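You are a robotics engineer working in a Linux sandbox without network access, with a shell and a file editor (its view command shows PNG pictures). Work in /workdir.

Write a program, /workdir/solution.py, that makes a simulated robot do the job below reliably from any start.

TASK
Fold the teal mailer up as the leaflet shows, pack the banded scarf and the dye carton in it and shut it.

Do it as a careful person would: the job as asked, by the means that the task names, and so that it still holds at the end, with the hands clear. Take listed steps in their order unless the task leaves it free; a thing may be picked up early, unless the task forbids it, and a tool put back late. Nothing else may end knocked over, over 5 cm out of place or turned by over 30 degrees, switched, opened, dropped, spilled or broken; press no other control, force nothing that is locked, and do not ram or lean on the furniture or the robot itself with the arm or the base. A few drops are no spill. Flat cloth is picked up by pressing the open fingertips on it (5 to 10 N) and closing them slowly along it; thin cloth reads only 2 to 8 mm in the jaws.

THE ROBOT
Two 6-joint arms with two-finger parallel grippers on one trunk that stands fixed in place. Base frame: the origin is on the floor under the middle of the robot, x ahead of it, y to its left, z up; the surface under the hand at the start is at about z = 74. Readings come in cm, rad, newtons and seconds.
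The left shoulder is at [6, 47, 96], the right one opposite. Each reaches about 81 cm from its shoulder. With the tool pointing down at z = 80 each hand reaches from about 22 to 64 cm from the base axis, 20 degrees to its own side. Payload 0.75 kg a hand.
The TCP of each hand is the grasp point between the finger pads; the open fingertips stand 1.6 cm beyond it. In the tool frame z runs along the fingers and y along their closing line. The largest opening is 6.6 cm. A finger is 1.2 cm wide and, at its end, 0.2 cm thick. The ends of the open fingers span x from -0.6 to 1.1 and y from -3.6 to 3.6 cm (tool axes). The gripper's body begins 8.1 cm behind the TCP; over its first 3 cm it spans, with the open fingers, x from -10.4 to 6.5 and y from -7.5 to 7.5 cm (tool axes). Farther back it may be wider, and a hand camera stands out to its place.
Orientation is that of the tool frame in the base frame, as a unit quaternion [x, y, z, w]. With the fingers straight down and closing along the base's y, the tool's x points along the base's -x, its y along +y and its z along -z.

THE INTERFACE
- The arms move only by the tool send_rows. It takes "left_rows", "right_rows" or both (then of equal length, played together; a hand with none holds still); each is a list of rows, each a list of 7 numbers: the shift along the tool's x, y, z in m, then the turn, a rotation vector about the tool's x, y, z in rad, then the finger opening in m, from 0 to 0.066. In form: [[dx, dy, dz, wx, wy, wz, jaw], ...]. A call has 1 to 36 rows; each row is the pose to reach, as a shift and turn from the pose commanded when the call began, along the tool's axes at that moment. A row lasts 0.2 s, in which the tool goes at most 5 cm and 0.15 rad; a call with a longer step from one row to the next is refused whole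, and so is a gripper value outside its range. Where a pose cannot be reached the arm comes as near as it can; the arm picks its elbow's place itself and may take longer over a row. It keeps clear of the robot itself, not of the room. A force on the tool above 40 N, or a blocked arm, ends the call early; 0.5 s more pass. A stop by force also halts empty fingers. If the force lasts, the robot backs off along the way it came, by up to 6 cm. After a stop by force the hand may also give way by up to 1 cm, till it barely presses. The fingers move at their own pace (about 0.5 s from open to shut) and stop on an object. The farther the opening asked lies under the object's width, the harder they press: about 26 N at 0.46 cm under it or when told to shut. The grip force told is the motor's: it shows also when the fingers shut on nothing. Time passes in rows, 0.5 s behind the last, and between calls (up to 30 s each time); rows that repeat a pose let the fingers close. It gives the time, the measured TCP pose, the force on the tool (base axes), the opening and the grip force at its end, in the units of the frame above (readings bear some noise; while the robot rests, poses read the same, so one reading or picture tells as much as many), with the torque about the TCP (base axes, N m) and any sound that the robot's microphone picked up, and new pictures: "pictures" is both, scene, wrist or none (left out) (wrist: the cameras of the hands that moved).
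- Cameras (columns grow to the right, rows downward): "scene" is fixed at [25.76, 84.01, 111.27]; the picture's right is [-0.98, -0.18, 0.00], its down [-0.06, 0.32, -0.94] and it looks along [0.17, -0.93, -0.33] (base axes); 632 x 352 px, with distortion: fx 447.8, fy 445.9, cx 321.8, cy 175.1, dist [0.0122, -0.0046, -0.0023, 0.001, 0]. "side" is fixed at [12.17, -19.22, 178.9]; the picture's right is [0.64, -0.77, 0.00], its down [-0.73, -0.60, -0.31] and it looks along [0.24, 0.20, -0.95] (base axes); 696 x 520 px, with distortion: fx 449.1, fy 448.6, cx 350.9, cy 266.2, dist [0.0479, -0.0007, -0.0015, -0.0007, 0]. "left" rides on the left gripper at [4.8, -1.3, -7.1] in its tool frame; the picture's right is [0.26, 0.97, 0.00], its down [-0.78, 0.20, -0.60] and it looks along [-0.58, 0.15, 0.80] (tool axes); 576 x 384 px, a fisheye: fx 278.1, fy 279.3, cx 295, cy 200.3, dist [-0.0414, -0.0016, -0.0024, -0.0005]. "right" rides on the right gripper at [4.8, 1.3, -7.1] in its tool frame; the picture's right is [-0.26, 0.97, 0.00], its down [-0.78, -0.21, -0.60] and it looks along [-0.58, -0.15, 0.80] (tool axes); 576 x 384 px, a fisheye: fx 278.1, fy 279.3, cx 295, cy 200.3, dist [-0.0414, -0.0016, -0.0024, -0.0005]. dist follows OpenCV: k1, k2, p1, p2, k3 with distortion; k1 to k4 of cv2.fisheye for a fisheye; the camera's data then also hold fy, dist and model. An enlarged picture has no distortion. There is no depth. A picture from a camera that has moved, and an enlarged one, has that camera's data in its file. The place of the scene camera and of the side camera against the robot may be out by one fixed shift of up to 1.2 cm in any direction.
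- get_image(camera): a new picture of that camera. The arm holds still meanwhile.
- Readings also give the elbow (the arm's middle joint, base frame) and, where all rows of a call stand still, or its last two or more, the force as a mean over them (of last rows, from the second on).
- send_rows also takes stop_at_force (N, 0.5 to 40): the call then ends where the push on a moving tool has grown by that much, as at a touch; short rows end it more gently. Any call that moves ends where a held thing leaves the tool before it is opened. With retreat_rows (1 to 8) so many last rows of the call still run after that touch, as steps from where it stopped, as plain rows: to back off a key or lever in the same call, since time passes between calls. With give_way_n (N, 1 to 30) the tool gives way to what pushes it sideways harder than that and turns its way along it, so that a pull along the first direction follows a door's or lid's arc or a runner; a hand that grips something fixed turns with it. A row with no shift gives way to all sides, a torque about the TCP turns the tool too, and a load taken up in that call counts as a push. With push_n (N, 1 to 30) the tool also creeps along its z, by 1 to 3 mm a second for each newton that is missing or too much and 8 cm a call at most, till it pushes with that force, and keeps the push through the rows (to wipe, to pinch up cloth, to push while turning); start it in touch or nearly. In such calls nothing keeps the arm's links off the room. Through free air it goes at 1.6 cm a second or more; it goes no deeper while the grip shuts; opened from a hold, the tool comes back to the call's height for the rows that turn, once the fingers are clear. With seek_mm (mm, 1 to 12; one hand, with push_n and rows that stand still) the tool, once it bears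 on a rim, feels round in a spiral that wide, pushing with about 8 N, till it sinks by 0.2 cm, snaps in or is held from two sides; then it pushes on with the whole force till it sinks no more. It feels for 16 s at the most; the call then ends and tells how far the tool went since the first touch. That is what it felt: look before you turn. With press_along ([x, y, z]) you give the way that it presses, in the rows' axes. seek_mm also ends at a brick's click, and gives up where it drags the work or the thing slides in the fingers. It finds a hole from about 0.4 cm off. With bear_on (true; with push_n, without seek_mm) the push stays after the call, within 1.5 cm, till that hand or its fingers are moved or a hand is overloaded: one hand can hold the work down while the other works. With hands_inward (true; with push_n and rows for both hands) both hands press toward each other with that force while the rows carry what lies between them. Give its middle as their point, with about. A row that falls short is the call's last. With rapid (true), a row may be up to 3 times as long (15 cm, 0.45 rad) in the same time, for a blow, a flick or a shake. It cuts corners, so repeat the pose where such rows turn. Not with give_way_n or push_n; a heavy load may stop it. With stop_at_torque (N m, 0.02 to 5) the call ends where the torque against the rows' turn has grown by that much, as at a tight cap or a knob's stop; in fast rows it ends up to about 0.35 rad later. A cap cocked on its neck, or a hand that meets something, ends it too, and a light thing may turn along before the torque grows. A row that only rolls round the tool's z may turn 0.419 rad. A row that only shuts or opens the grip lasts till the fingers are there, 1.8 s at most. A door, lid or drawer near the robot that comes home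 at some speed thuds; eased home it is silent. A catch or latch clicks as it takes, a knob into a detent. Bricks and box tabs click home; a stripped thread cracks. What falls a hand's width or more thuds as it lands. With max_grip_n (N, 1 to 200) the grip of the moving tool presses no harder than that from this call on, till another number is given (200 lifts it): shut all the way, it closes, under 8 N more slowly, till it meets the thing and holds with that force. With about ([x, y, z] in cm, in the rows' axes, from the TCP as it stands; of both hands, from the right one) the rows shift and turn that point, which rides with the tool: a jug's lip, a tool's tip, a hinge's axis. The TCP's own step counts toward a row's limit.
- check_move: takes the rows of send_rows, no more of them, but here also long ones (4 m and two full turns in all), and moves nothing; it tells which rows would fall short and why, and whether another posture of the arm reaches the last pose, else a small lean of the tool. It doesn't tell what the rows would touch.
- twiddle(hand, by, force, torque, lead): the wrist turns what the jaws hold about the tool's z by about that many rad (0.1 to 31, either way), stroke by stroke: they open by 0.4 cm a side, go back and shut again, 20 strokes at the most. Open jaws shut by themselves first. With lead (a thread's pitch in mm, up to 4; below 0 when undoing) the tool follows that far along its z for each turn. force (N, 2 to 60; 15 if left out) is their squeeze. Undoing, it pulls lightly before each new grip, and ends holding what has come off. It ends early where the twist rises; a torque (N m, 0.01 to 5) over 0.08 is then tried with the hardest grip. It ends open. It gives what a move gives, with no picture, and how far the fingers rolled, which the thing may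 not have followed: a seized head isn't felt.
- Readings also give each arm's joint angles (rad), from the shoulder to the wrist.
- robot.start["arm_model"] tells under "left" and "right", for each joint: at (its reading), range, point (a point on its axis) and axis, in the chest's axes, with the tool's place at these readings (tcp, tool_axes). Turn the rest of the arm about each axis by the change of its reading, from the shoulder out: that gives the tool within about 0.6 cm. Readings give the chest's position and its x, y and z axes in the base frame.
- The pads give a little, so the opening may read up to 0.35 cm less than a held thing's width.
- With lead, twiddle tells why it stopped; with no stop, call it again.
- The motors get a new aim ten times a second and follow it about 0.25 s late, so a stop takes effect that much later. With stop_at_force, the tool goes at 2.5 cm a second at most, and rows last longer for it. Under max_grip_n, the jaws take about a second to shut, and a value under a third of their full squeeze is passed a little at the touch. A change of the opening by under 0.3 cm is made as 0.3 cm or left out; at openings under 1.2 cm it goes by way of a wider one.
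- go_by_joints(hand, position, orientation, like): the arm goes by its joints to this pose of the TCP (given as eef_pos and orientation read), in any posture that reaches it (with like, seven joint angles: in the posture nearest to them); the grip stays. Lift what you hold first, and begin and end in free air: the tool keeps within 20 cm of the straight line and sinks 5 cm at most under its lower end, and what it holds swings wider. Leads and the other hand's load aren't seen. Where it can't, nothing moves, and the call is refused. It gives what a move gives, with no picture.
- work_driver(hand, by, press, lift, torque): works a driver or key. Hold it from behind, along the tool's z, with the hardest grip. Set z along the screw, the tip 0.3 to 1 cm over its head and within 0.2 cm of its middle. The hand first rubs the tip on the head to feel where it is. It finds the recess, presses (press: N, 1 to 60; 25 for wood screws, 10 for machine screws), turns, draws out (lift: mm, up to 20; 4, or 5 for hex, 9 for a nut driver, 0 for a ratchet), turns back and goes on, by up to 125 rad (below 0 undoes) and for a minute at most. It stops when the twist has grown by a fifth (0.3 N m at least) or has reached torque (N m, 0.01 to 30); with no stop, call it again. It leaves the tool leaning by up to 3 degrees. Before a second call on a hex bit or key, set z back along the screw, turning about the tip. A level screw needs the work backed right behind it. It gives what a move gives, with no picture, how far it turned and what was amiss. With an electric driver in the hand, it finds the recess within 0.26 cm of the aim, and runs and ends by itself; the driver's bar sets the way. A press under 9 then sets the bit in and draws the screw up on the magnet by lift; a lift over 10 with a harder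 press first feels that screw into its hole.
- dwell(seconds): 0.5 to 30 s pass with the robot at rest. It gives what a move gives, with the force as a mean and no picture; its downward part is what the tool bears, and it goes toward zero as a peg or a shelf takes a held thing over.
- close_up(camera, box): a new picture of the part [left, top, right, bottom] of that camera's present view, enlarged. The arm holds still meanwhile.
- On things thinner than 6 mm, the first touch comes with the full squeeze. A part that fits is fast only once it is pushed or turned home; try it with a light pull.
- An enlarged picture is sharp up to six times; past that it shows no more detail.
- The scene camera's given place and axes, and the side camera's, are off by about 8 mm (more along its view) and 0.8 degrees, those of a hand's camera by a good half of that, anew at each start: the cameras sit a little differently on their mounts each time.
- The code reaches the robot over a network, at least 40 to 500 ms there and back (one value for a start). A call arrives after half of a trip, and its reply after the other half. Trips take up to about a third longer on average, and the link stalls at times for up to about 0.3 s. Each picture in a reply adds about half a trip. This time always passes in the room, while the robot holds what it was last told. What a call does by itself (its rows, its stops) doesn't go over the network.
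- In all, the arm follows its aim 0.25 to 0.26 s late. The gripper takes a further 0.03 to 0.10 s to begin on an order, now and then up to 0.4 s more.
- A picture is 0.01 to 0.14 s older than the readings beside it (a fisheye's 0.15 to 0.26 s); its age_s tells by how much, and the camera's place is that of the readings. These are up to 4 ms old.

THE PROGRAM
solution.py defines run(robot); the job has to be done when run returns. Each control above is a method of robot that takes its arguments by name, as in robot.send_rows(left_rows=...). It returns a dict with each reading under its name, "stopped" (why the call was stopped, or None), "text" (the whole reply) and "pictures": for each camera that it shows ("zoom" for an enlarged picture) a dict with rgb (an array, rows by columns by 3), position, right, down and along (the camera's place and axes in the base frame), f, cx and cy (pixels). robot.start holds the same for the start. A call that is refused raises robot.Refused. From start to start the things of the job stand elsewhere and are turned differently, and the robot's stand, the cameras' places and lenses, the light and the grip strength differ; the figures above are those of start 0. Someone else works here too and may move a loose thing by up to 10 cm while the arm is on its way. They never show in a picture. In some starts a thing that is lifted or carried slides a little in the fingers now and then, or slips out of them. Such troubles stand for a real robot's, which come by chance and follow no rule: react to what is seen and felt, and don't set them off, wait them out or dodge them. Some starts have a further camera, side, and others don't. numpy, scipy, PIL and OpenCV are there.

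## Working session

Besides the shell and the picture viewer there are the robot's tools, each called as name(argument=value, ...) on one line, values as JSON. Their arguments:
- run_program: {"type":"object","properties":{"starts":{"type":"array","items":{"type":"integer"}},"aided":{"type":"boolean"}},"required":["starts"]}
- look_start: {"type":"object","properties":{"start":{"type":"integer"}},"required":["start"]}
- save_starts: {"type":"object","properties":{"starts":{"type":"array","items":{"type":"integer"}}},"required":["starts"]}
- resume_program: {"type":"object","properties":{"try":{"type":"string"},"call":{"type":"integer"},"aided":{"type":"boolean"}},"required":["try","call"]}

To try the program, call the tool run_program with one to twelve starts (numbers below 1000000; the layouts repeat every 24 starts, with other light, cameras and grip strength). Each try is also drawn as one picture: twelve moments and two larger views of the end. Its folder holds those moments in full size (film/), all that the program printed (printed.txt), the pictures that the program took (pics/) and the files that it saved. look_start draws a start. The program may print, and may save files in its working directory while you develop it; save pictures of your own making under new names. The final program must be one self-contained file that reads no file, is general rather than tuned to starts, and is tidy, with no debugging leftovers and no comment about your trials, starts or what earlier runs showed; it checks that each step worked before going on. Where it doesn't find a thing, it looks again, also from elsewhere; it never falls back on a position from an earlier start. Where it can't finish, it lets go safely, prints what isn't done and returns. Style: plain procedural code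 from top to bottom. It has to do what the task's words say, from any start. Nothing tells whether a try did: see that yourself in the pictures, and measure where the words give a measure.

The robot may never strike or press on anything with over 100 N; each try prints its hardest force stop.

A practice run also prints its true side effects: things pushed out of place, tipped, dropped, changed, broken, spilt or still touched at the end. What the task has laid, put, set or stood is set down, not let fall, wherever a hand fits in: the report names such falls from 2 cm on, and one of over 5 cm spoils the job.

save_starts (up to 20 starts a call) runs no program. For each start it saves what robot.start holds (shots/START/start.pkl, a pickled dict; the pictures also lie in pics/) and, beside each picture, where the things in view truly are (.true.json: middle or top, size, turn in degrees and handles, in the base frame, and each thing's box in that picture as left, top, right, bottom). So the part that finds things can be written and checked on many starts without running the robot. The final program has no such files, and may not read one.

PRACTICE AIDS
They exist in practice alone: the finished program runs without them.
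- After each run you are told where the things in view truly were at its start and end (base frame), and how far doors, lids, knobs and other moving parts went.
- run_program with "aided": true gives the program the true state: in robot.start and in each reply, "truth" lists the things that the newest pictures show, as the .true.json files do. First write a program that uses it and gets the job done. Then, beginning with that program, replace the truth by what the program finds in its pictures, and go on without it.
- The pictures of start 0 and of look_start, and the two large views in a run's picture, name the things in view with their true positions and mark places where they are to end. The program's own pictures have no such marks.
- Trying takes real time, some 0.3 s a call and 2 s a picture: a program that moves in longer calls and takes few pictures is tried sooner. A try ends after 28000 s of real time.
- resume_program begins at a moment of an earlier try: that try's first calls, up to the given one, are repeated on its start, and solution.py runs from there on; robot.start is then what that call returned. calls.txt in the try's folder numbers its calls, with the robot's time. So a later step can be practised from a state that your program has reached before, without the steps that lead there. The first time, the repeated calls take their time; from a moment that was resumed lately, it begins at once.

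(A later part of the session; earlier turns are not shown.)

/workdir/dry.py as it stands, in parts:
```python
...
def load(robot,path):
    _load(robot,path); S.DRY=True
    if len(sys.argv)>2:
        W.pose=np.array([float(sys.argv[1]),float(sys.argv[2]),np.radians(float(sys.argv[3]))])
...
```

```bash
cd /workdir; grep -E "TEXT|wing" runs/065_start7/printed.txt | cut -c1-220; python3 -c "
from PIL import Image
im=Image.open('runs/065_start7/film.png'); print(im.size); im.crop((0,400,1280,1000)).save('pics/t.png')"; cat exp/e22.py; echo ----; cat exp/e25.py; echo ----; cat exp/e26.py; echo ---; cat exp/e30.py
```

```text
  TEXT taken
[545] wing gf 0.0 r:tip [18.1 -2.  19.8] F [-14.  13.   2.] g 4.06 back=90 front=90 lbe=90 lfe=90 li=94 lo=90 lt=85 rt=86 rw=90 | M [1.6 0.3] yaw 10  
STATE rwing clock 548.2
[592] wing gf 0.0 l:tip [-18.1  -1.9  19.7] F [8. 6. 1.] g 3.97 back=89 front=90 li=94 lt=85 lw=89 rbe=90 ri=93 ro=90 rt=86 rw=90 | M [-0.1 -0.2] yaw 1  
STATE lwing clock 591.5
(1280, 1000)
def back1():
    fly(left=[spot((-16,4,12),(0,9,90),6.0,1)])
    h='left'; n='left back ear'
    hold('right',(6.5,4.5),(165,30,90),0,12)
    L=(0,5,90)
    lift_edge(h,n,8.3,5.17,L,1)
    play({h:[on_flap(n,a,8.3,5.17,L,6.0,1,bear=b,gap=0) for a,b in ((20,6),(35,4))]},speed=0.5)
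    play({h:[on_flap(n,35,8.3,5.5,L,6.0,1,gap=0),on_flap(n,30,8.3,6.5,L,6.0,1,gap=0)]},speed=1); W.angle[n]=12; see('ear')
    L=(-15,57,75)
    play({'right':[lifted('right',0),lifted('right',1)]},speed=1)
    fly(left=[spot((-17,8.3,4),(0,20,90),OPEN,1),spot((-16,9,1.7),L,OPEN,1)])
    hold('right',(6.5,0),(120,37.5,150),0,12)
    play({h:[spot((-15.2,9.5,0.6),L,OPEN,1)]},free=True,speed=0.6)
    play({h:[spot((-15.2,9.5,0.12),L,OPEN,1,(0,0,-1.5)),spot((-12,10,0.12),L,OPEN,1,(0,0,-1.5)),spot((-9.6,10.4,0.2),L,OPEN,1)]},speed=0.7); see('under',s=1,upd=False)
    P=[(10,-8,5.0,(-12,56,68)),(25,-7.3,5.4,(-8,62,60)),(45,-7,5.6,(-11,79,35)),(70,-7,5.6,(-13,79,14)),(85,-7,5.6,(-14,76,7)),(100,-7,5.6,(-14,73,0))]
    play({h:[on_flap('back',a,x,r,l,OPEN,1) for a,x,r,l in P]},speed=1.2,hold=5); see('up',s=1,upd=False)
    play({h:[on_flap('back',a,-7,5.6,l,OPEN,1) for a,l in ((70,(-13,79,14)),(42,(-11,79,35)))]+[on_flap('back',40,-18,5.8,(-11,79,35),OPEN,1)]},speed=1.5); W.angle['back']=50; see('back1')
    fly(left=[spot((-20,0,12),(0,45,35),OPEN,1)])
def front1():
    h='left'; n='left front ear'
    let_go('right',3)
    fly(left=[spot((-16,-6,12),(0,5,90),6.0,1)])
    hold('right',(6.5,-4.5),(180,24,140),0,10,above=3)
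    L=(0,5,90)
    lift_edge(h,n,-8.0,5.17,L,1)
    play({h:[on_flap(n,a,-8.0,5.17,L,6.0,1,bear=b,gap=0) for a,b in ((22,5),(38,4))]},speed=0.5)
    play({h:[on_flap(n,38,-8.0,5.5,L,6.0,1,gap=0),on_flap(n,30,-8.0,6.5,L,6.0,1,gap=0)]},speed=1); W.angle[n]=12; see('ear')
    L=(-12,57,80)
    let_go('right',3)
    fly(left=[spot((-17,-8.3,4),(0,20,90),OPEN,1),spot((-16,-9,1.7),L,OPEN,1)])
    hold('right',(6.5,0),(180,30,150),0,10,above=3)
    play({h:[spot((-15.2,-9.3,0.5),L,OPEN,1)]},free=True,speed=0.6)
    play({h:[spot((-13.5,-9.5,0.42),L,OPEN,1),spot((-9.6,-10.1,0.45),L,OPEN,1)]},speed=0.7); see('under',s=1,upd=False)
    P=[(11,-8.3,4.7,(-12,59,85)),(25,-7.6,4.9,(-12,65,88)),(45,-7.3,5.1,(-8,70,92)),(65,-7.3,5.2,(-2,70,95)),(88,-7.3,5.2,(5,65,95))]
    play({h:[on_flap('front',a,x,r,l,OPEN,1) for a,x,r,l in P]},speed=1.2,hold=3); see('up',s=1,upd=False)
    play({h:[on_flap('front',65,-7.3,5.2,P[3][3],OPEN,1),on_flap('front',37,-7.6,5.0,P[1][3],OPEN,1),on_flap('front',35,-17,5.0,P[1][3],OPEN,1)]},speed=1.5); W.angle['front']=40; see('front1')
    fly(left=[spot((-18,-6,12),(-12,50,80),OPEN,1),spot((-14,-8,13),(0,12,60),OPEN,1)])
    let_go('right')
def at_edge(a,X,tilt,depth,push=0,bear=0,gap=0.1):
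    p,R,j,f=on_flap('front',a,X,6.2,(90,tilt,0),6.0,-1,push,bear,gap)
    return p+depth*R[:,2],R,j,f
def front2():
    h='left'; X=-2.6
    hold('right',(18,0),(-150,27,30),OPEN,10); see('held','right')
    a0=W.angle['front']
    p=at_edge(a0,X,9,1.3); p=(p[0]-mailer_axes()[:,1]*0.9,*p[1:])
    fly(left=[shifted(p,5*UP),p])
    play({h:[at_edge(a,X,t,1.3,1) for a,t in ((a0,9),(55,15),(70,20))]},speed=0.8); see('f',s=-1,upd=False)
    P=[(85,5.0,2,0),(105,5.0,2,1),(125,5.1,3,2),(140,5.2,3,1),(150,5.2,3,1)]
    for part in (P[:2],P[2:]):
        play({h:[on_flap('front',a,X,r,(90,20,0),6.0,-1,n,b) for a,r,n,b in part]},speed=0.8,hold=2); see('f',s=-1,upd=False)
    W.robot.dwell(seconds=3); see('f',s=-1,upd=False); L=(90,20,0)
    play({h:[on_flap('front',a,X,5.3,L,6.0,-1) for a in (145,130,110,90,75)]+[spot((X,-8,9),L,6.0,-1)]},speed=1.5); W.angle['front']=87; see('front2')
    fly(left=[spot((-18,-5,12),(0,45,35),OPEN,1)])
def back2():
    h='left'; a0=W.angle['back']; L=(-10,68,48)
    fly(left=[on_flap('back',a0-8,-19,5.8,L,OPEN,1)])
    play({h:[on_flap('back',a0-8,-7.3,5.6,L,OPEN,1)]},speed=2)
    P=[(70,(-25,76,5),1,0),(90,(-40,70,-28),1,1),(110,(-60,60,-58),2,2),(130,(-63,60,-60),2,2),(150,(-68,58,-62),3,1)]
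    for part in (P[:3],P[3:]):
        play({h:[on_flap('back',a,-7.3,5.4,l,OPEN,1,n,b) for a,l,n,b in part]},speed=1,hold=2); see('b',s=1,upd=False)
    W.robot.dwell(seconds=4)
    play({h:[on_flap('back',a,-7.3,5.5,l,OPEN,1) for a,l,n,b in P[::-1]]+[on_flap('back',70,-19,5.6,P[0][1],OPEN,1)]},speed=1.5); W.angle['back']=87; see('back2')
def run(robot): guarded(robot,'/workdir/runs/037_start7/front1.state',front2,back2)
----
def curl(a1,a2,a3): return {'left outer':a1,'left top':a2,'left inner':a3}
def roll_side(h,o):
    n='left inner'; Y=-0.5; S=SIDE[h]
    def L(t): return np.degrees(np.arctan2(6,t)),np.hypot(6,t),-90
    hold(o,(4.7,-1.5),(165,13,0),0,9,side=h,above=12)
    lift_edge(h,n,0,6.0,(0,5,-90),-1,side=h)
    def at_end(a,depth,lean,bear=0,out=0,jaw=6.0,s=-1):
        p,R,j,f=on_flap(n,curl(*a),0,6.0+out,lean,jaw,s,bear=bear,gap=0,side=h)
        return p+depth*R[:,2],R,j,f
    play({h:[at_end((0,a,b),0,(0,t,-90),f) for a,b,t,f in ((12,14,8,5),(13,32,14,4),(13,55,18,4))]},speed=0.5)
    K=(0,20,-90)
    play({h:[at_end((0,13,52),0,K,0,0.5),at_end((0,10,40),0,K,0,1.6),spot((-23.3,0,3),K,6.0,-1,side=h)]},speed=1)
    play({h:[spot((-23.3,0,3),K,0,-1,side=h)]},hold=2)
    play({h:[spot((-22.8,0,0.7),K,0,1,side=h)]},speed=0.7,free=True); see('rest',h,-S,upd=False)
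    play({h:[spot((-21.9,0,0.7),K,0,1,side=h),at_end((2,10,33),1.8,K,1,jaw=0,s=1),at_end((18,12,52),1.7,K,1,jaw=0,s=1)]},speed=0.6)
    play({h:[on_flap(n,curl(*a),Y,4.3,L(18),j,1,1,side=h) for a,j in (((40,12,68),3),((62,13,80),6.4),((80,14,86),6.4))]},speed=0.8); see('a3',h,-S,upd=False)
    def astride(a,r1,r2,gap=0.1):
        A=on_panel('left outer',np.array([-9.33-r1,Y,-gap]),curl(*a)); B=on_panel(n,np.array([-16.3-r2,Y,-0.1]),curl(*a)); d=B-A
        return spot(B,L(np.degrees(np.arctan2(d[2],d[0]))),min(np.linalg.norm(d)-0.2,OPEN),1,side=h)
    play({h:[astride((89,20,95),4.0,4.3),astride((89,40,95),3.0,4.3)]},speed=0.5); see('225',h,-S,upd=False)
    play({o:[lifted(o,0),lifted(o,1)]},speed=1); play({o:[spot(p,(165,15,0),0,side=h) for p in ((5.5,-1.5,4),(7,-1.5,8),(16,-1.5,12))]},free=True)
    play({h:[astride((89,60,95),2.3,4.3)]},speed=0.5); see('245',h,-S,upd=False)
    play({h:[spot((-9,Y,1.9),L(0),j,side=h) for j in (1.4,1.0)]},speed=0.3,hold=3); see('shut',h,1,upd=False)
    play({h:[spot((-9,Y,1.9),L(0),0.6,side=h)]},hold=5); see('squeeze',h,1,upd=False)
    play({h:[spot((-9,Y,1.9),L(0),3,side=h)]},hold=3); see('open',h,1,upd=False)
    play({h:[lifted(h,10)]},free=True); see('done',h,1)
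def rside():
    let_go('left',12); fly(right=[spot((-22,0,12),(0,5,-90),6.0,-1,side='right')]); roll_side('right','left')
EAR={'back':[(-25,4.6,(5,49,90)),(15,4.5,(5,50,90)),(45,4.5,(5,50,90)),(80,4.5,(8,51,95)),(120,4.4,(12,52,100)),(145,4.3,(14,53,103)),(163,4.3,(14,54,105))],
     'front':[(-25,4.6,(0,45,110)),(15,4.5,(0,45,110)),(45,4.5,(0,45,110)),(80,4.5,(0,45,110)),(120,4.4,(0,46,118)),(145,4.3,(-10,50,120)),(163,4.3,(-14,52,120))]}
def fold_ear(h,wall):
    n=f'left {wall} ear'; P=EAR[wall]; Y=7.6 if wall=='back' else -7.6
    def at_(a,r,L,push=0,w=84): return on_flap(n,{n:a,wall:w},Y,r,L,0,push=push,gap=0.2,side=h)
    out=at_(-14,7.5,P[0][2])
    fly(**{h:[spot((-18,Y*0.6,8),P[0][2],0,side=h),shifted(out,1.5*UP),out]})
    play({h:[at_(*P[0])]},speed=1,free=True)
    play({h:[at_(*p,1) for p in P[1:4]]+[at_(*p,1,88) for p in P[4:]]},speed=1,hold=10); see('e',h,upd=False)
    play({h:[at_(*p,0,90) for p in P[5:2:-1]]+[spot((-13,Y*0.2,5),P[2][2],0,side=h),spot((-16,0,9),P[2][2],0,side=h)]},speed=1.5); W.angle[n.replace('left',h)]=90; see('e',h)
def lears(): fold_ear('left','back'); fold_ear('left','front')
def rears():
    let_go('right',12)
    hold('left',(18,0),(-150,27,30),OPEN,9,side='right')
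    fold_ear('right','back'); fold_ear('right','front')
def run(robot): guarded(robot,'/workdir/runs/038_start7/back2.state',lears,rears,rside)
----
def curl(a1,a2,a3): return {'left outer':a1,'left top':a2,'left inner':a3}
def roll_side(h,o):
    n='left inner'; Y=-0.5; S=SIDE[h]
    def L(t): return np.degrees(np.arctan2(6,t)),np.hypot(6,t),-90
    hold(o,(4.6,-1.0),(165,11,0),0,9,side=h,above=12)
    lift_edge(h,n,0,6.0,(0,5,-90),-1,side=h)
    def at_end(a,depth,lean,bear=0,out=0,jaw=6.0,s=-1):
        p,R,j,f=on_flap(n,curl(*a),0,6.0+out,lean,jaw,s,bear=bear,gap=0,side=h)
        return p+depth*R[:,2],R,j,f
    play({h:[at_end((0,a,b),0,(0,t,-90),f) for a,b,t,f in ((12,14,8,5),(13,32,14,4),(13,55,18,4))]},speed=0.5)
    K=(0,20,-90)
    play({h:[at_end((0,13,52),0,K,0,0.5),at_end((0,10,40),0,K,0,1.6),spot((-23.3,0,3),K,6.0,-1,side=h)]},speed=1)
    play({h:[spot((-23.3,0,3),K,0,-1,side=h)]},hold=2)
    play({h:[spot((-22.8,0,0.7),K,0,1,side=h)]},speed=0.7,free=True); see('rest',h,-S,upd=False)
    play({h:[spot((-21.9,0,0.7),K,0,1,side=h),at_end((2,10,33),1.8,K,1,jaw=0,s=1),at_end((18,12,52),1.7,K,1,jaw=0,s=1)]},speed=0.6)
    play({h:[on_flap(n,curl(*a),Y,4.3,L(18),j,1,1,side=h) for a,j in (((40,12,68),3),((62,13,80),6.4),((80,14,86),6.4))]},speed=0.8); see('a3',h,-S,upd=False)
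    def astride(a,r1,r2,gap=0.1):
        A=on_panel('left outer',np.array([-9.33-r1,Y,-gap]),curl(*a)); B=on_panel(n,np.array([-16.3-r2,Y,-0.1]),curl(*a)); d=B-A
        return spot(B,L(np.degrees(np.arctan2(d[2],d[0]))),min(np.linalg.norm(d)-0.2,OPEN),1,side=h)
    play({h:[astride((89,20,95),4.0,4.3),astride((89,40,95),3.0,4.3)]},speed=0.5); see('225',h,-S,upd=False)
    play({o:[lifted(o,0),lifted(o,1)]},speed=1); play({o:[spot(p,(165,15,0),0,side=h) for p in ((4.8,-1.5,4),(6,-1.5,8),(16,-1.5,12))]},free=True)
    play({h:[astride((89,60,95),2.3,4.3)]},speed=0.5); see('245',h,-S,upd=False)
    play({h:[spot((-9,Y,1.9),L(0),j,side=h) for j in (1.4,1.0)]},speed=0.3,hold=3); see('shut',h,1,upd=False)
    play({h:[spot((-9,Y,1.9),L(0),0.6,side=h)]},hold=5); see('squeeze',h,1,upd=False)
    play({h:[spot((-9,Y,1.9),L(0),3,side=h)]},hold=3); see('open',h,1,upd=False)
    play({h:[lifted(h,10)]},free=True); see('done',h,1)
def rside():
    let_go('left',12); fly(right=[spot((-22,0,12),(0,5,-90),6.0,-1,side='right')]); roll_side('right','left')
EAR={'back':[(-25,4.6,(5,49,90)),(15,4.5,(5,50,90)),(45,4.5,(5,50,90)),(80,4.5,(8,51,95)),(120,4.4,(12,52,100)),(145,4.3,(14,53,103)),(163,4.3,(14,54,105))],
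     'front':[(-25,4.6,(0,45,110)),(15,4.5,(0,45,110)),(45,4.5,(0,45,110)),(80,4.5,(0,45,110)),(120,4.4,(0,46,118)),(145,4.3,(-10,50,120)),(163,4.3,(-14,52,120))]}
def fold_ear(h,wall):
    n=f'left {wall} ear'; P=EAR[wall]; Y=7.6 if wall=='back' else -7.6
    def at_(a,r,L,push=0,w=84): return on_flap(n,{n:a,wall:w},Y,r,L,0,push=push,gap=0.2,side=h)
    out=at_(-14,7.5,P[0][2])
    fly(**{h:[spot((-18,Y*0.6,8),P[0][2],0,side=h),shifted(out,1.5*UP),out]})
    play({h:[at_(*P[0])]},speed=1,free=True)
    play({h:[at_(*p,1) for p in P[1:4]]+[at_(*p,1,88) for p in P[4:]]},speed=1,hold=10); see('e',h,upd=False)
    play({h:[at_(*p,0,90) for p in P[5:2:-1]]+[spot((-13,Y*0.2,5),P[2][2],0,side=h),spot((-16,0,9),P[2][2],0,side=h)]},speed=1.5); W.angle[n.replace('left',h)]=90; see('e',h)
def lears(): fold_ear('left','back'); fold_ear('left','front')
def rears():
    let_go('right',12)
    hold('left',(18,0),(-150,27,30),OPEN,9,side='right')
    fold_ear('right','back'); fold_ear('right','front')
def erect(h='right'):
    a0=W.angle['back']; L=(-15,70,30)
    fly(**{h:[spot((-20,6,8),(0,50,60),OPEN,1,side=h),on_flap('back',a0-10,-19,5.0,L,OPEN,1,side=h)]})
    play({h:[on_flap('back',a0-10,-7.3,5.0,L,OPEN,1,side=h)]},speed=2,free=True)
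    play({h:[on_flap('back',a,-7.3,5.0,l,OPEN,1,side=h) for a,l in ((75,(-20,72,15)),(91,(-25,72,0)))]},speed=0.7,hold=3); see('b',h,-SIDE[h],upd=False)
    play({h:[on_flap('back',72,x,5.0,(-20,72,15),OPEN,1,side=h) for x in (-7.3,-19)]},speed=1.5); W.angle['back']=85
    L=(18,45,110)
    fly(**{h:[spot((-20,0,8),(0,45,90),0,side=h),spot((-13,-9.5,6),L,0,side=h),spot((-6.5,-9,4),L,0,side=h)]})
    play({h:[on_flap('front',91,-6.5,4.0,L,0,gap=0.5,side=h)]},speed=0.7,hold=3); see('f',h,upd=False)
    play({h:[spot((-6.5,-8,4),L,0,side=h),spot((-14,-8,8),L,0,side=h)]},speed=1.5); see('erect',h)
def run(robot): guarded(robot,'/workdir/runs/045_start7/rears.state',erect,rside)
---
def back2(h='left'):
    hold('right',(18,0),(-150,27,30),OPEN,10)
    a0=W.angle['back']; L=(-10,68,48)
    fly(left=[spot((-20,0,12),(0,45,35),OPEN,1),on_flap('back',a0-8,-19,5.8,L,OPEN,1)])
    play({h:[on_flap('back',a0-8,-7.3,5.6,L,OPEN,1)]},speed=2)
    P=[(70,(-22,76,5),1,0),(90,(-35,69,-28),1,1),(110,(-50,60,-50),2,2),(130,(-60,54,-58),2,2),(150,(-65,52,-60),3,1),(167,(-70,50,-60),3,1)]
    play({h:[on_flap('back',a,-7.3,5.4,l,OPEN,1,n,b) for a,l,n,b in P]},speed=1,hold=10); see('b',s=1,upd=False)
    play({h:[on_flap('back',a,-7.3,5.5,l,OPEN,1) for a,l,n,b in P[::-1]]+[on_flap('back',70,-19,5.6,P[0][1],OPEN,1)]},speed=1.5); W.angle['back']=95; see('back2')
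    fly(left=[spot((-21,0,12),(0,30,0),0),spot((-18,-9,12),(135,15,-100),0)])
def front2(h='left'):
    X=-3; a0=W.angle['front']; L=(155,15,-95)
    def at_edge(a,out=0,push=0):
        p,R,j,f=on_flap('front',a,X,6.2,L,0,push=push,gap=0)
        return p+1.3*R[:,2]-(0.65+out)*mailer_axes()[:,1],R,j,f
    fly(left=[shifted(at_edge(a0,0.6),6*UP),at_edge(a0,0.6)])
    play({h:[at_edge(a,0,1) for a in (a0,55,70)]},speed=0.8); see('f',upd=False)
    P=[(90,(130,16,-100),5.0,0.5,2,0),(120,(120,17,-105),5.0,0.5,2,1),(145,(120,21,-105),5.1,0.3,3,1),(167,(120,23,-105),5.1,0.1,3,1)]
    play({h:[on_flap('front',a,X,r,l,0,0,n,b,g) for a,l,r,g,n,b in P]},speed=0.8,hold=10); see('f',upd=False)
    play({h:[on_flap('front',a,X,5.3,l,0,gap=0.6) for a,l,*_ in P[::-1]]+[spot((X,-8,9),L,0)]},speed=1.5); W.angle['front']=95; see('front2')
    fly(left=[spot((-18,-7,12),(135,15,-100),0),spot((-20,0,12),(0,30,60),0)])
EAR={'back':[(-25,4.6,(5,49,90)),(15,4.5,(5,50,90)),(45,4.5,(5,50,90)),(80,4.5,(8,51,95)),(120,4.4,(12,52,100)),(145,4.3,(14,53,103)),(160,4.3,(14,54,105))],
     'front':[(-25,4.6,(0,45,110)),(15,4.5,(0,45,110)),(45,4.5,(0,45,110)),(80,4.5,(0,45,110)),(120,4.4,(0,46,118)),(145,4.3,(-10,50,120)),(157,4.3,(-14,52,120))]}
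def fold_ear(h,wall):
    n=f'left {wall} ear'; P=EAR[wall]; Y=7.6 if wall=='back' else -7.6
    def at_(a,r,L,push=0,w=90): return on_flap(n,{n:a,wall:w},Y,r,L,0,push=push,gap=0.2,side=h)
    out=at_(-14,7.5,P[0][2])
    fly(**{h:[spot((-18,Y*0.6,8),P[0][2],0,side=h),shifted(out,1.5*UP),out]})
    play({h:[at_(*P[0])]},speed=1,free=True)
    play({h:[at_(*p,1) for p in P[1:]]},speed=1,hold=10); see('e',h,upd=False)
    play({h:[at_(*p,0,90) for p in P[5:2:-1]]+[spot((-13,Y*0.2,5),P[2][2],0,side=h),spot((-16,0,9),P[2][2],0,side=h)]},speed=1.5); W.angle[n.replace('left',h)]=90; see('e',h)
def lears(): fold_ear('left','back'); fold_ear('left','front')
def rears():
    let_go('right',12)
    hold('left',(18,0),(-150,27,30),OPEN,9,side='right')
    fold_ear('right','back'); fold_ear('right','front')
def run(robot): guarded(robot,'/workdir/runs/037_start7/front1.state',back2,front2,lears,rears)
```

View /workdir/pics/t.png

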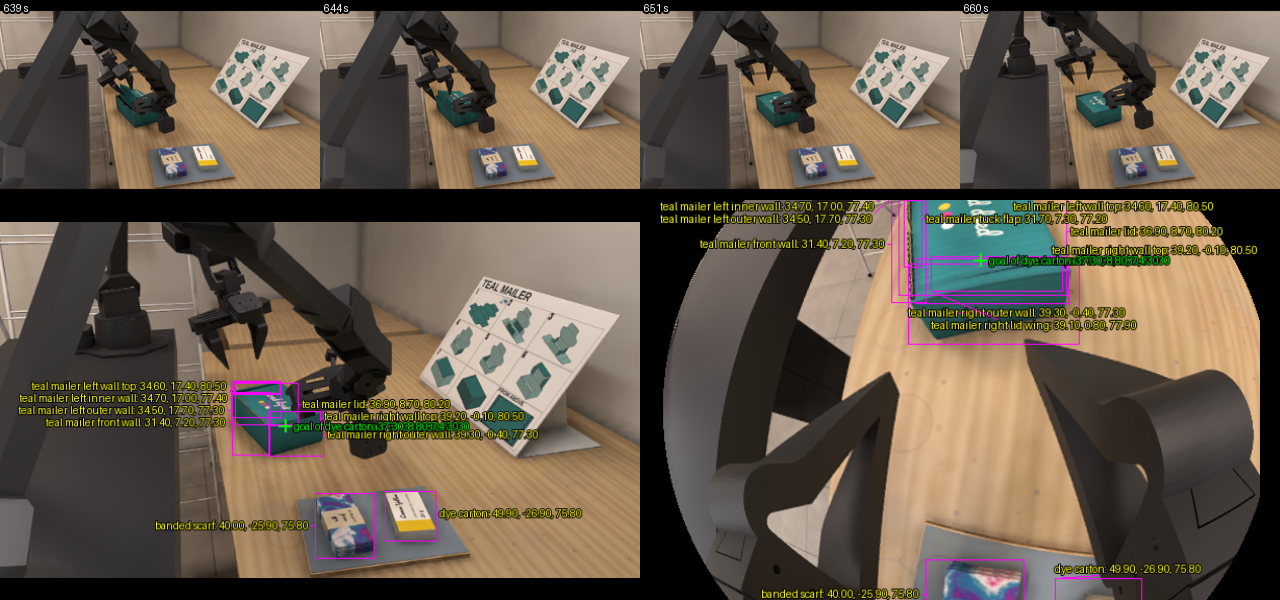

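```bash
cd /workdir; cat lay.py; python3 lay.py | tail -30; ls -t pics | head
```

```text
from chk import *
S=load(); T=pickle.load(open('truth0.pkl','rb'))
def rect(t,g=0):
    c=np.array(t['centre'][:2]); a=np.radians(t['yaw']); s=np.array(t['size'][:2])+2*g; R=np.array([[np.cos(a),-np.sin(a)],[np.sin(a),np.cos(a)]])
    return (np.array([[-1,-1],[1,-1],[1,1],[-1,1]])*s/2@R.T+c).astype('f4')
def mpose(t):
    m=t['teal mailer']; n=[(k,s) for k,s in (('teal mailer back wall',1),('teal mailer front wall',-1)) if k in t][0]
    d=(np.array(t[n[0]]['pivot'])-m['centre'])*n[1]; return np.array([*m['centre'][:2],np.arctan2(d[1],d[0])-np.pi/2])
if __name__=='__main__':
  ims=[]
  for i,t in enumerate(T):
    im=np.full((230,300,3),255,np.uint8); px=lambda P:np.c_[150-np.array(P)[:,1]*2.8,230-(np.array(P)[:,0]-5)*2.8].round().astype(np.int32)
    for x in range(10,90,10): cv2.polylines(im,[px([[x,-55],[x,55]])],False,(225,225,225))
    for y in range(-50,51,10): cv2.polylines(im,[px([[5,y],[90,y]])],False,(225,225,225) if y else (150,150,150))
    p=mpose(t)
    for pn in S.PANELS.values(): cv2.polylines(im,[px(S.in_world(np.c_[pn[3],np.zeros(len(pn[3]))],p))],True,(120,120,0))
    for n,c in (('goods board',(0,0,0)),('banded scarf',(200,0,200)),('dye carton',(0,0,255))):
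        if n in t: cv2.polylines(im,[px(rect(t[n]))],True,c)
    cv2.putText(im,str(i),(4,16),0,0.55,(0,0,0),2); cv2.rectangle(im,(0,0),(299,229),(0,0,0)); ims.append(im)
  cv2.imwrite('pics/t.png',np.vstack([np.hstack(ims[r*6:r*6+6]) for r in range(4)]))
  print({k for t in T for k in t if 'mailer' not in k})
{'dye carton', 'banded scarf', 'goods board'}
t.png
t1.png
an1.png
rect0.png
grip.png
all_side.png
blank_all.png
leaf_all.png
all_scene.png
```

View /workdir/pics/t.png

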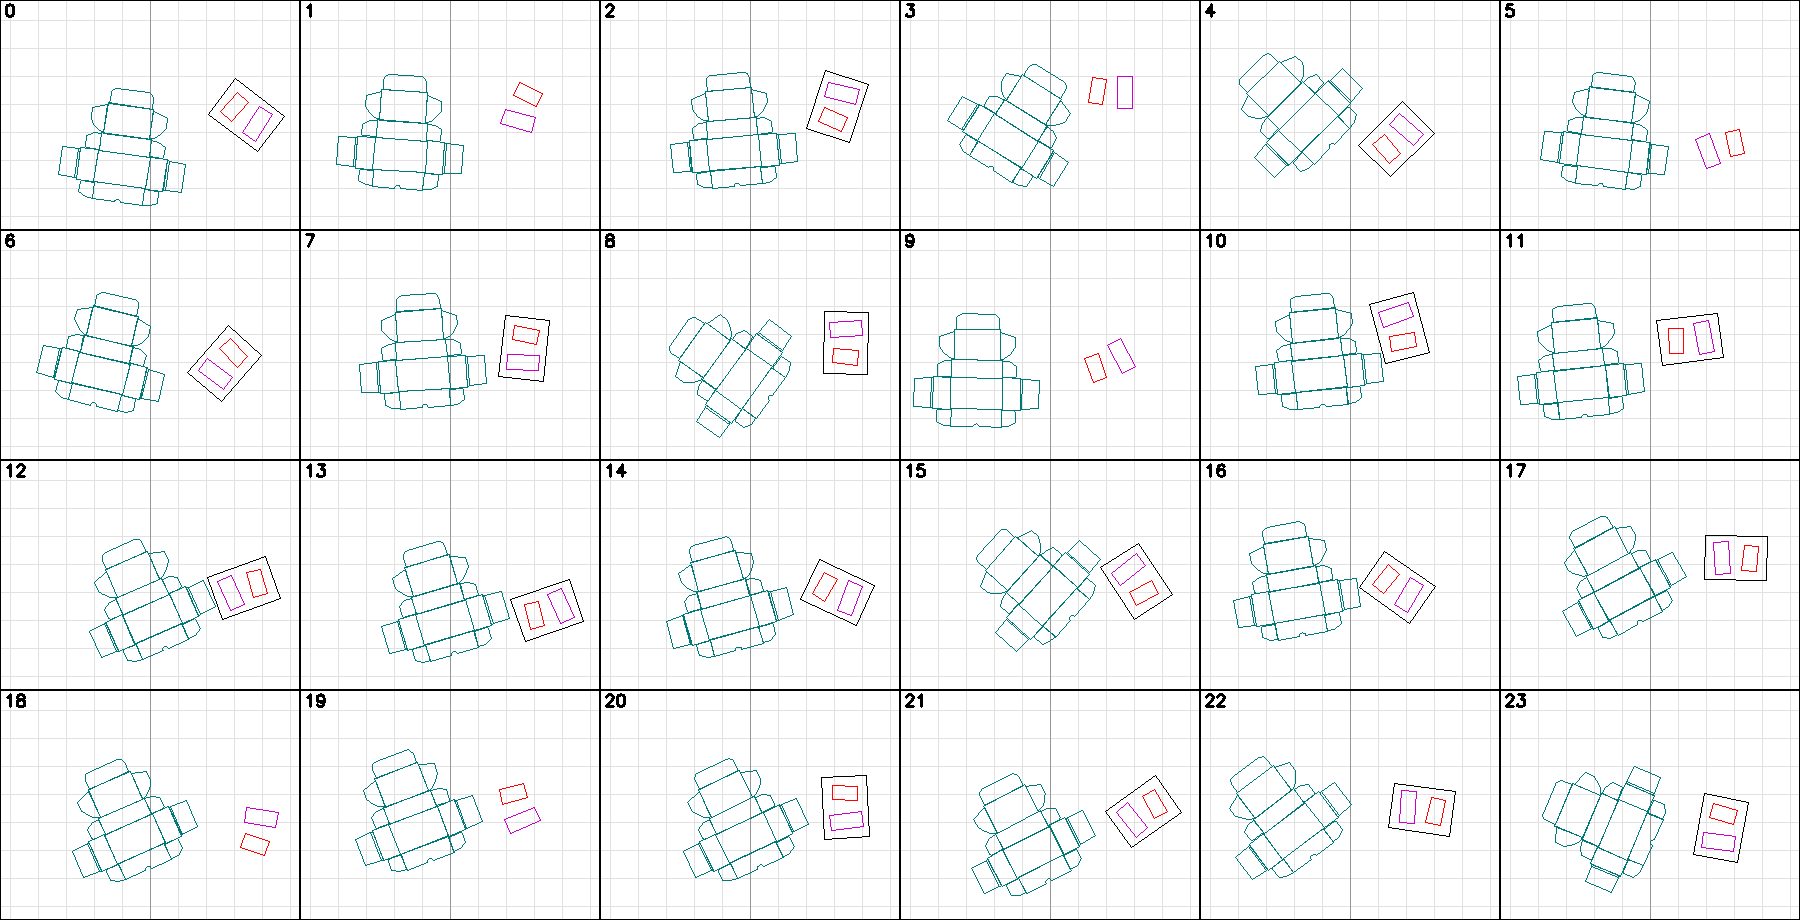

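View /workdir/pics/all_scene.png

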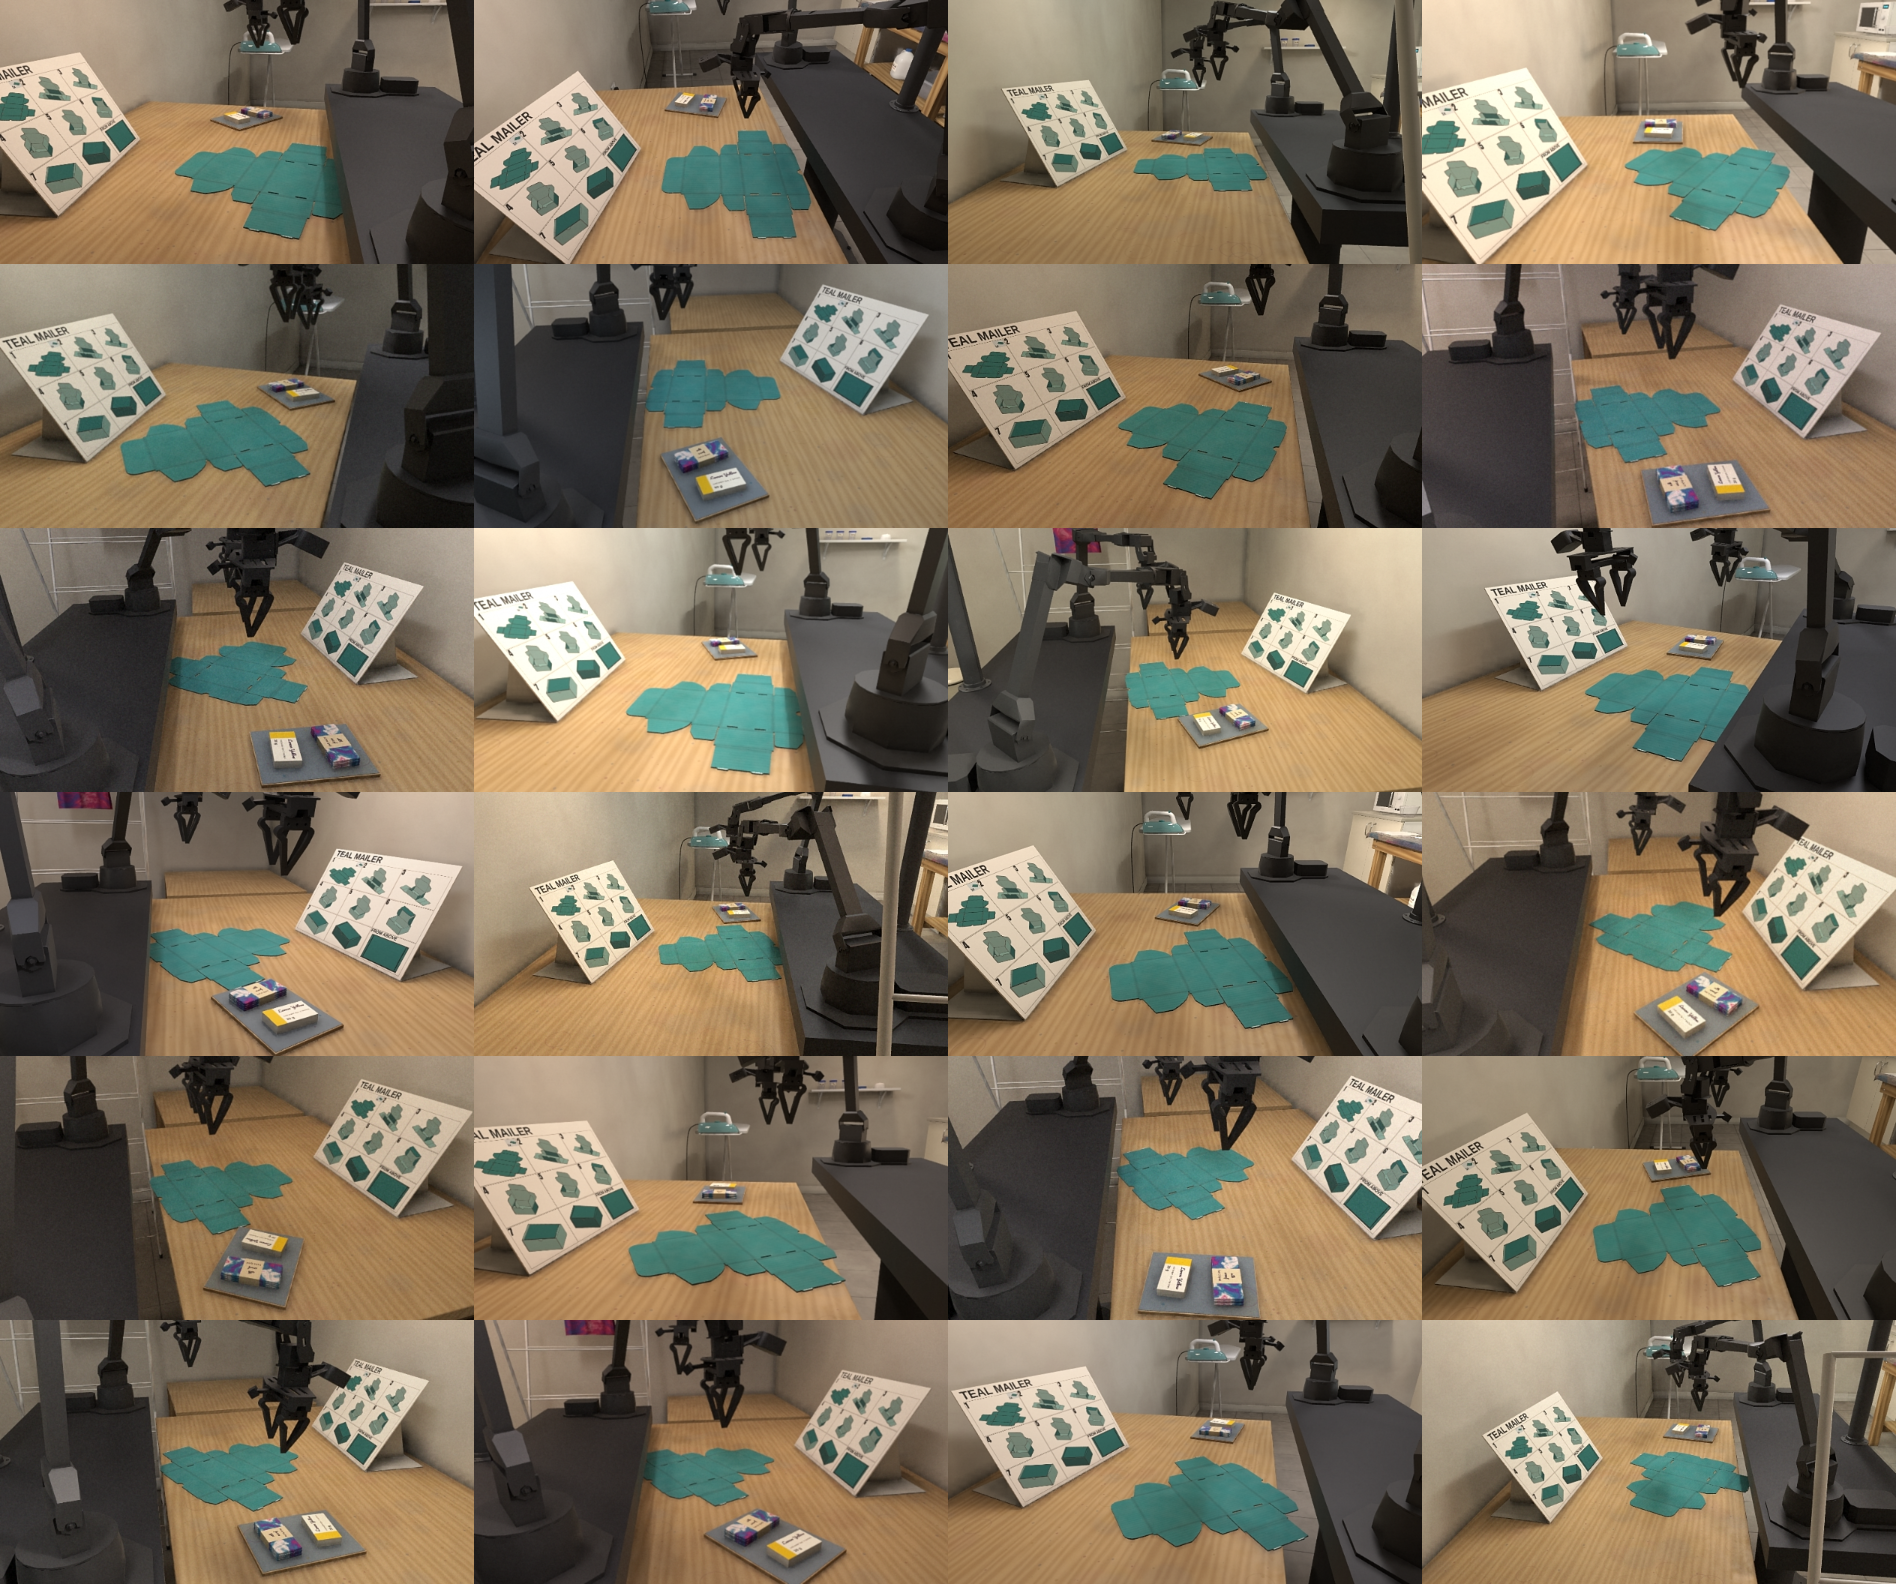

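```bash
cd /workdir; python3 - <<'E'
import pickle,numpy as np,json,glob
T=pickle.load(open('truth0.pkl','rb'))
print([t['teal mailer']['centre'][2] for t in T])
print(T[0]['banded scarf'],T[0]['dye carton'],T[0]['goods board'])
for i in range(0,24,4):
    s=pickle.load(open(f'shots/{i}/start.pkl','rb')); print(s['chest position'],list(s['pictures']),np.round(s['arm_model']['left']['point'][0],1))
E
cat runs/023_start7/solution.py | sed -n '/^def run/,$p' | head -30; grep -n "def drag" -A12 src/f_fold.py | head -0; sed -n 1,40p runs/023_start7/printed.txt | cut -c1-170
```

```text
[74.1, 74.1, 74.1, 74.1, 74.1, 74.1, 74.1, 74.1, 74.1, 74.1, 74.1, 74.1, 74.1, 74.1, 74.1, 74.1, 74.1, 74.1, 74.1, 74.1, 74.1, 74.1, 74.1, 74.1]
{'name': 'banded scarf', 'centre': [43.2, -38.2, 75.8], 'size': [11.4, 5.4, 1.9], 'yaw': 147.0, 'tilt': 0, 'foot_top_z': [74.9, 76.8], 'box': [26, 101, 59, 163]} {'name': 'dye carton', 'centre': [49.1, -30.1, 75.8], 'size': [9.0, 5.2, 1.8], 'yaw': 138.0, 'tilt': 0, 'foot_top_z': [74.9, 76.7], 'box': [64, 143, 74, 151]} {'name': 'goods board', 'centre': [46.1, -34.2, 74.4], 'size': [16.0, 22.0, 0.9], 'yaw': 143.0, 'tilt': 0, 'foot_top_z': [74.0, 74.9], 'box': [21, 61, 107, 162]}
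[-0.0, -0.01, 95.98] ['scene', 'right', 'left', 'side'] [ 6.  47.  -4.8]
[0.01, -0.01, 96.0] ['scene', 'right', 'left', 'side'] [ 6.  47.  -4.8]
[-0.0, -0.0, 95.99] ['scene', 'right', 'left', 'side'] [ 6.  47.  -4.8]
[-0.01, 0.0, 96.01] ['scene', 'right', 'left', 'side'] [ 6.  47.  -4.8]
[-0.01, -0.0, 96.0] ['scene', 'right', 'left', 'side'] [ 6.  47.  -4.8]
[0.01, 0.01, 96.01] ['scene', 'right', 'left', 'side'] [ 6.  47.  -4.8]
def run(robot):
  try:
    dev_begin(robot); std_cal(); save_state('cal')
    h='left'
    play({h:[at((-14,18,5),lean(0,12,90),OPEN,s=1)]},free=True)
    hold('right',(5.5,-2.5),lean(152,25,152)); look('held',cams=['right'])
    edge_lift(h,(-8.22,18.2),(-1,0),5.3,lean(0,12,90),top=30,push=4)
    save_state('a')
    play({h:[page(0,-15.2,12.5,33,0,0,OPEN,-1.8)]},free=True)
    play({h:[page(0,-14.6,12.5,33,0,0,OPEN,-0.7)]},free=True,speed=0.6)
    def dn(p,n): return (*p[:3],-n*UP)
    play({h:[dn(page(0,-14.6,12.5,33,0,0,OPEN,-0.22),1.5),dn(page(0,-12,12.5,33,0,0,OPEN,-0.22),1.5),page(0,-8.8,12,33,0,0,OPEN,-0.4)]},speed=0.7); look('root',upd=False)
    P=[(10,-7.3,11.5,25,5,0),(25,-7,10,10,10,0),(45,-7,8.5,0,15,0),(70,-7,7,-8,15,5),(100,-7,5.6,-16,15,20)]
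    for k,p in enumerate(P):
        play({h:[page(*p,OPEN)]},speed=1.5)
        if k%2==0: look(str(p[0]),upd=False,cams=['scene'])
    robot.dwell(seconds=1.5)
    play({h:[page(55,-7,5.5,-4,15,0,OPEN,0.5)]},speed=1.5); look('back',cams=['scene'])
    unhold('right'); hold('right',(19,0),lean(160,18,160))
    P=[(100,-7,5.5,-16,15,20),(120,-7,5.3,-25,15,35),(147,-7,5.2,-35,15,50)]
    for k,p in enumerate(P):
        play({h:[page(*p,OPEN)]},speed=1.5)
    look(str(p[0]),upd=False,cams=['scene'])
    robot.dwell(seconds=5)
    play({h:[page(*p,OPEN) for p in P[1::-1]]+[page(85,-7,5.5,-5,15,10,OPEN,2.5)]},speed=1.5); look('back',upd=False,cams=['scene'])
    play({h:[page(85,-17,7,-5,15,10,OPEN,2.5)]},speed=2); look('out',cams=['left','scene'])
    save_state('end')
  finally: pickle.dump((robot.start,LOG),open('log.pkl','wb'))
left mount [ 4.79 -1.18 -7.  ] 1.0
right mount [ 5.02  1.62 -7.52] 0.9861111111111112
left 397 pred err [-0.05  0.25  0.14] track err [-0.13  0.08 -0.24] lead [ -3. -45. -12.  -1.  -4.  -3.   3.  -7.   1.   4.   4.   4.]
right 379 pred err [-0.01  0.47 -0.01] track err [-0.05 -0.12 -0.24] lead [ -3. -45. -14.  -1.  -4.  -4.   4.  -5.   3.   4.   5.   3.]
left 408 pred err [ 0.01 -0.01  0.13] track err [0.08 0.1  0.04] lead [ -1. -45. -12.  -1.  -4.   0.   3.  -6.  -0.   1.   5.   4.]
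right 415 pred err [-0.06  0.07 -0.11] track err [ 0.05 -0.03  0.14] lead [ -3. -45. -14.  -1.  -4.  -6.   4.  -5.   3.   6.   5.   3.]
left 415 pred err [-0.1  -0.1   0.03] track err [ 0.02 -0.06  0.17] lead [ -1. -45. -12.  -2.  -4.   0.   3.  -3.  -0.   1.   5.   4.]
right 353 pred err [ 0.05  0.06 -0.03] track err [-0.08 -0.25 -0.05] lead [ -3. -45. -14.  -2.  -4.  -6.   4.  -4.   1.   6.   3.   4.]
left 379 pred err [-0.06  0.02  0.01] track err [-0.05  0.05 -0.02] lead [ -1. -45. -13.  -2.  -4.  -2.   3.  -3.  -0.   2.   5.   4.]
right 421 pred err [-0.08 -0.05 -0.04] track err [ 0.07  0.05 -0.  ] lead [ -3. -45. -15.  -2.  -4.  -5.   4.  -3.   1.   7.   5.   4.]
left 517 pred err [ 0.01  0.04 -0.03] track err [ 0.05 -0.02  0.1 ] lead [ -2. -43. -13.  -2.  -4.  -2.   3.  -3.   1.   5.   5.   2.]
right 490 pred err [ 0.02 -0.03 -0.04] track err [ 0.03  0.09 -0.07] lead [ -3. -46. -15.  -2.  -2.  -5.   4.  -3.   1.   5.   5.   5.]
left 457 pred err [-0.01 -0.09 -0.01] track err [ 0.16 -0.1   0.22] lead [ -2. -42. -13.  -3.  -5.   0.   3.  -3.   1.   5.   5.   2.]
right 439 pred err [-0.04 -0.03 -0.06] track err [-0.08 -0.01 -0.16] lead [ -3. -46. -14.  -3.  -3.  -3.   4.  -5.   1.   5.   5.   5.]
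left 251 pred err [ 0.09 -0.02  0.1 ] track err [-0.1  -0.01 -0.09] lead [ -2. -42. -13.  -2.  -5.   0.   2.  -4.   1.   5.   4.  -0.]
right 258 pred err [ 0.04 -0.02 -0.06] track err [-0.15 -0.   -0.03] lead [ -3. -46. -16.  -3.  -3.  -3.   3.  -4.   1.   5.   5.   3.]
{'left': array([-1.36,  0.05, -0.46,  2.76,  1.52, -6.55]), 'right': array([ 1.22,  0.21, -0.16, -2.51, -1.02,  2.47])}
STATE cal clock 27.1
[34] above r:tip [ 5.37 -2.35  1.  ] F [ 7.56 -6.18  5.4 ] g 6.6  | M [0.  0.  0.1] yaw -0 tilt 0  
[35] hold r:tip [ 5.32 -2.25  0.63] F [-0.65  0.65 23.5 ] g 6.6  | M [0.  0.  0.1] yaw -0 tilt 0  
[35] held gf 0.1 l:tip [-14.01  18.01   5.01] F [-4.46 -8.59  1.4 ] g 6.6  | M [0.  0.  0.1] yaw -0 tilt 0  
[39] above l:tip [-14.38  18.16   0.62] F [1.43 3.21 3.6 ] g 6.01  | M [0.  0.  0.1] yaw 0 tilt 0  
[40] down l:tip [-14.4   18.14   0.06] F [-0.08  1.71 16.5 ] g 5.95  | M [0.  0.  0.1] yaw 0 tilt 0  
[42] bite gf 3.4 l:tip [-14.01  18.16   0.06] F [-15.67 -14.84  14.4 ] g 6.11  | M [0.  0.  0.1] yaw 0 tilt 0  
[44] 30 gf 3.6 l:tip [-13.53  18.32   1.89] F [-8.12 -0.03 -6.2 ] g 6.11 llw=19 | M [0.01 0.1  0.1 ] yaw 0 tilt 0  
[45] rel gf 0.0 l:tip [-14.18  18.12   2.6 ] F [ 8.34 14.55 -4.9 ] g 6.01 llw=3 | M [0.01 0.1  0.1 ] yaw 0 tilt 0  
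STATE a clock 45.4
[52] root gf 0.0 l:tip [-9.15 17.83  0.2 ] F [-5.69 -9.63  4.4 ] g 6.6 bw=5 llw=16 lid=1 | M [0.  0.  0.1] yaw 0 tilt 0  
[54] 10 gf 0.0 l:tip [-7.65 17.01  1.46] F [  2.23  11.87 -10.4 ] g 6.6 bw=8 llw=18 lid=3 | M [0.  0.  0.1] yaw 0 tilt 0  
[57] 45 gf 0.1 l:tip [-7.32 12.35  5.83] F [ 3.56 13.59 -9.6 ] g 6.6 bw=41 llw=6 lid=5 | M [-0.11 -0.09  0.2 ] yaw 0 tilt 0  
[60] 100 gf 0.1 l:tip [-7.13  5.82  6.2 ] F [ 0.86 10.87 -6.2 ] g 6.6 bw=93 llw=6 lid=1 | M [-0.11 -0.09  0.1 ] yaw 0 tilt 0  
[64] back gf 0.0 l:tip [-7.02  9.42  4.28] F [-2.66 -7.93  6.  ] g 6.6 bw=50 llw=6 | M [-0.11 -0.09  0.1 ] yaw 0 tilt 0  
[69] above r:tip [19.26 -0.03  0.8 ] F [ 1.23 -1.    5.  ] g 6.6 bw=48 llw=6 | M [ 0.08 -0.21  0.1 ] yaw 1 tilt 0  
[71] hold r:tip [19.17  0.07  0.48] F [ 3.54 -0.97 27.5 ] g 6.6 bw=48 llw=6 | M [-0.02 -0.2   0.2 ] yaw 1 tilt 0  
[75] 147 gf 0.4 l:tip [-7.12  3.2   4.53] F [-2.33 13.01  0.5 ] g 6.6 bw=106 llw=10 lid=-6 riw=1 rwt=-1 | M [-0.19 -1.19  0.2 ] yaw 4 tilt 0  
[83] back gf 0.1 l:tip [-7.05  8.75  5.53] F [-1.56 -6.1   6.2 ] g 6.6 bw=56 llw=6 lid=-1 riw=1 rwt=-1 | M [-0.2  -1.39  0.2 ] yaw 5 tilt 0  
[86] out gf 0.0 l:tip [-17.06   8.87   6.72] F [ 2.07  7.47 -9.1 ] g 6.6 llw=6 lid=-1 riw=1 rlw=-1 rwt=-1 | M [-0.2  -1.39  0.2 ] yaw 5 tilt 0  
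STATE end clock 85.5
```

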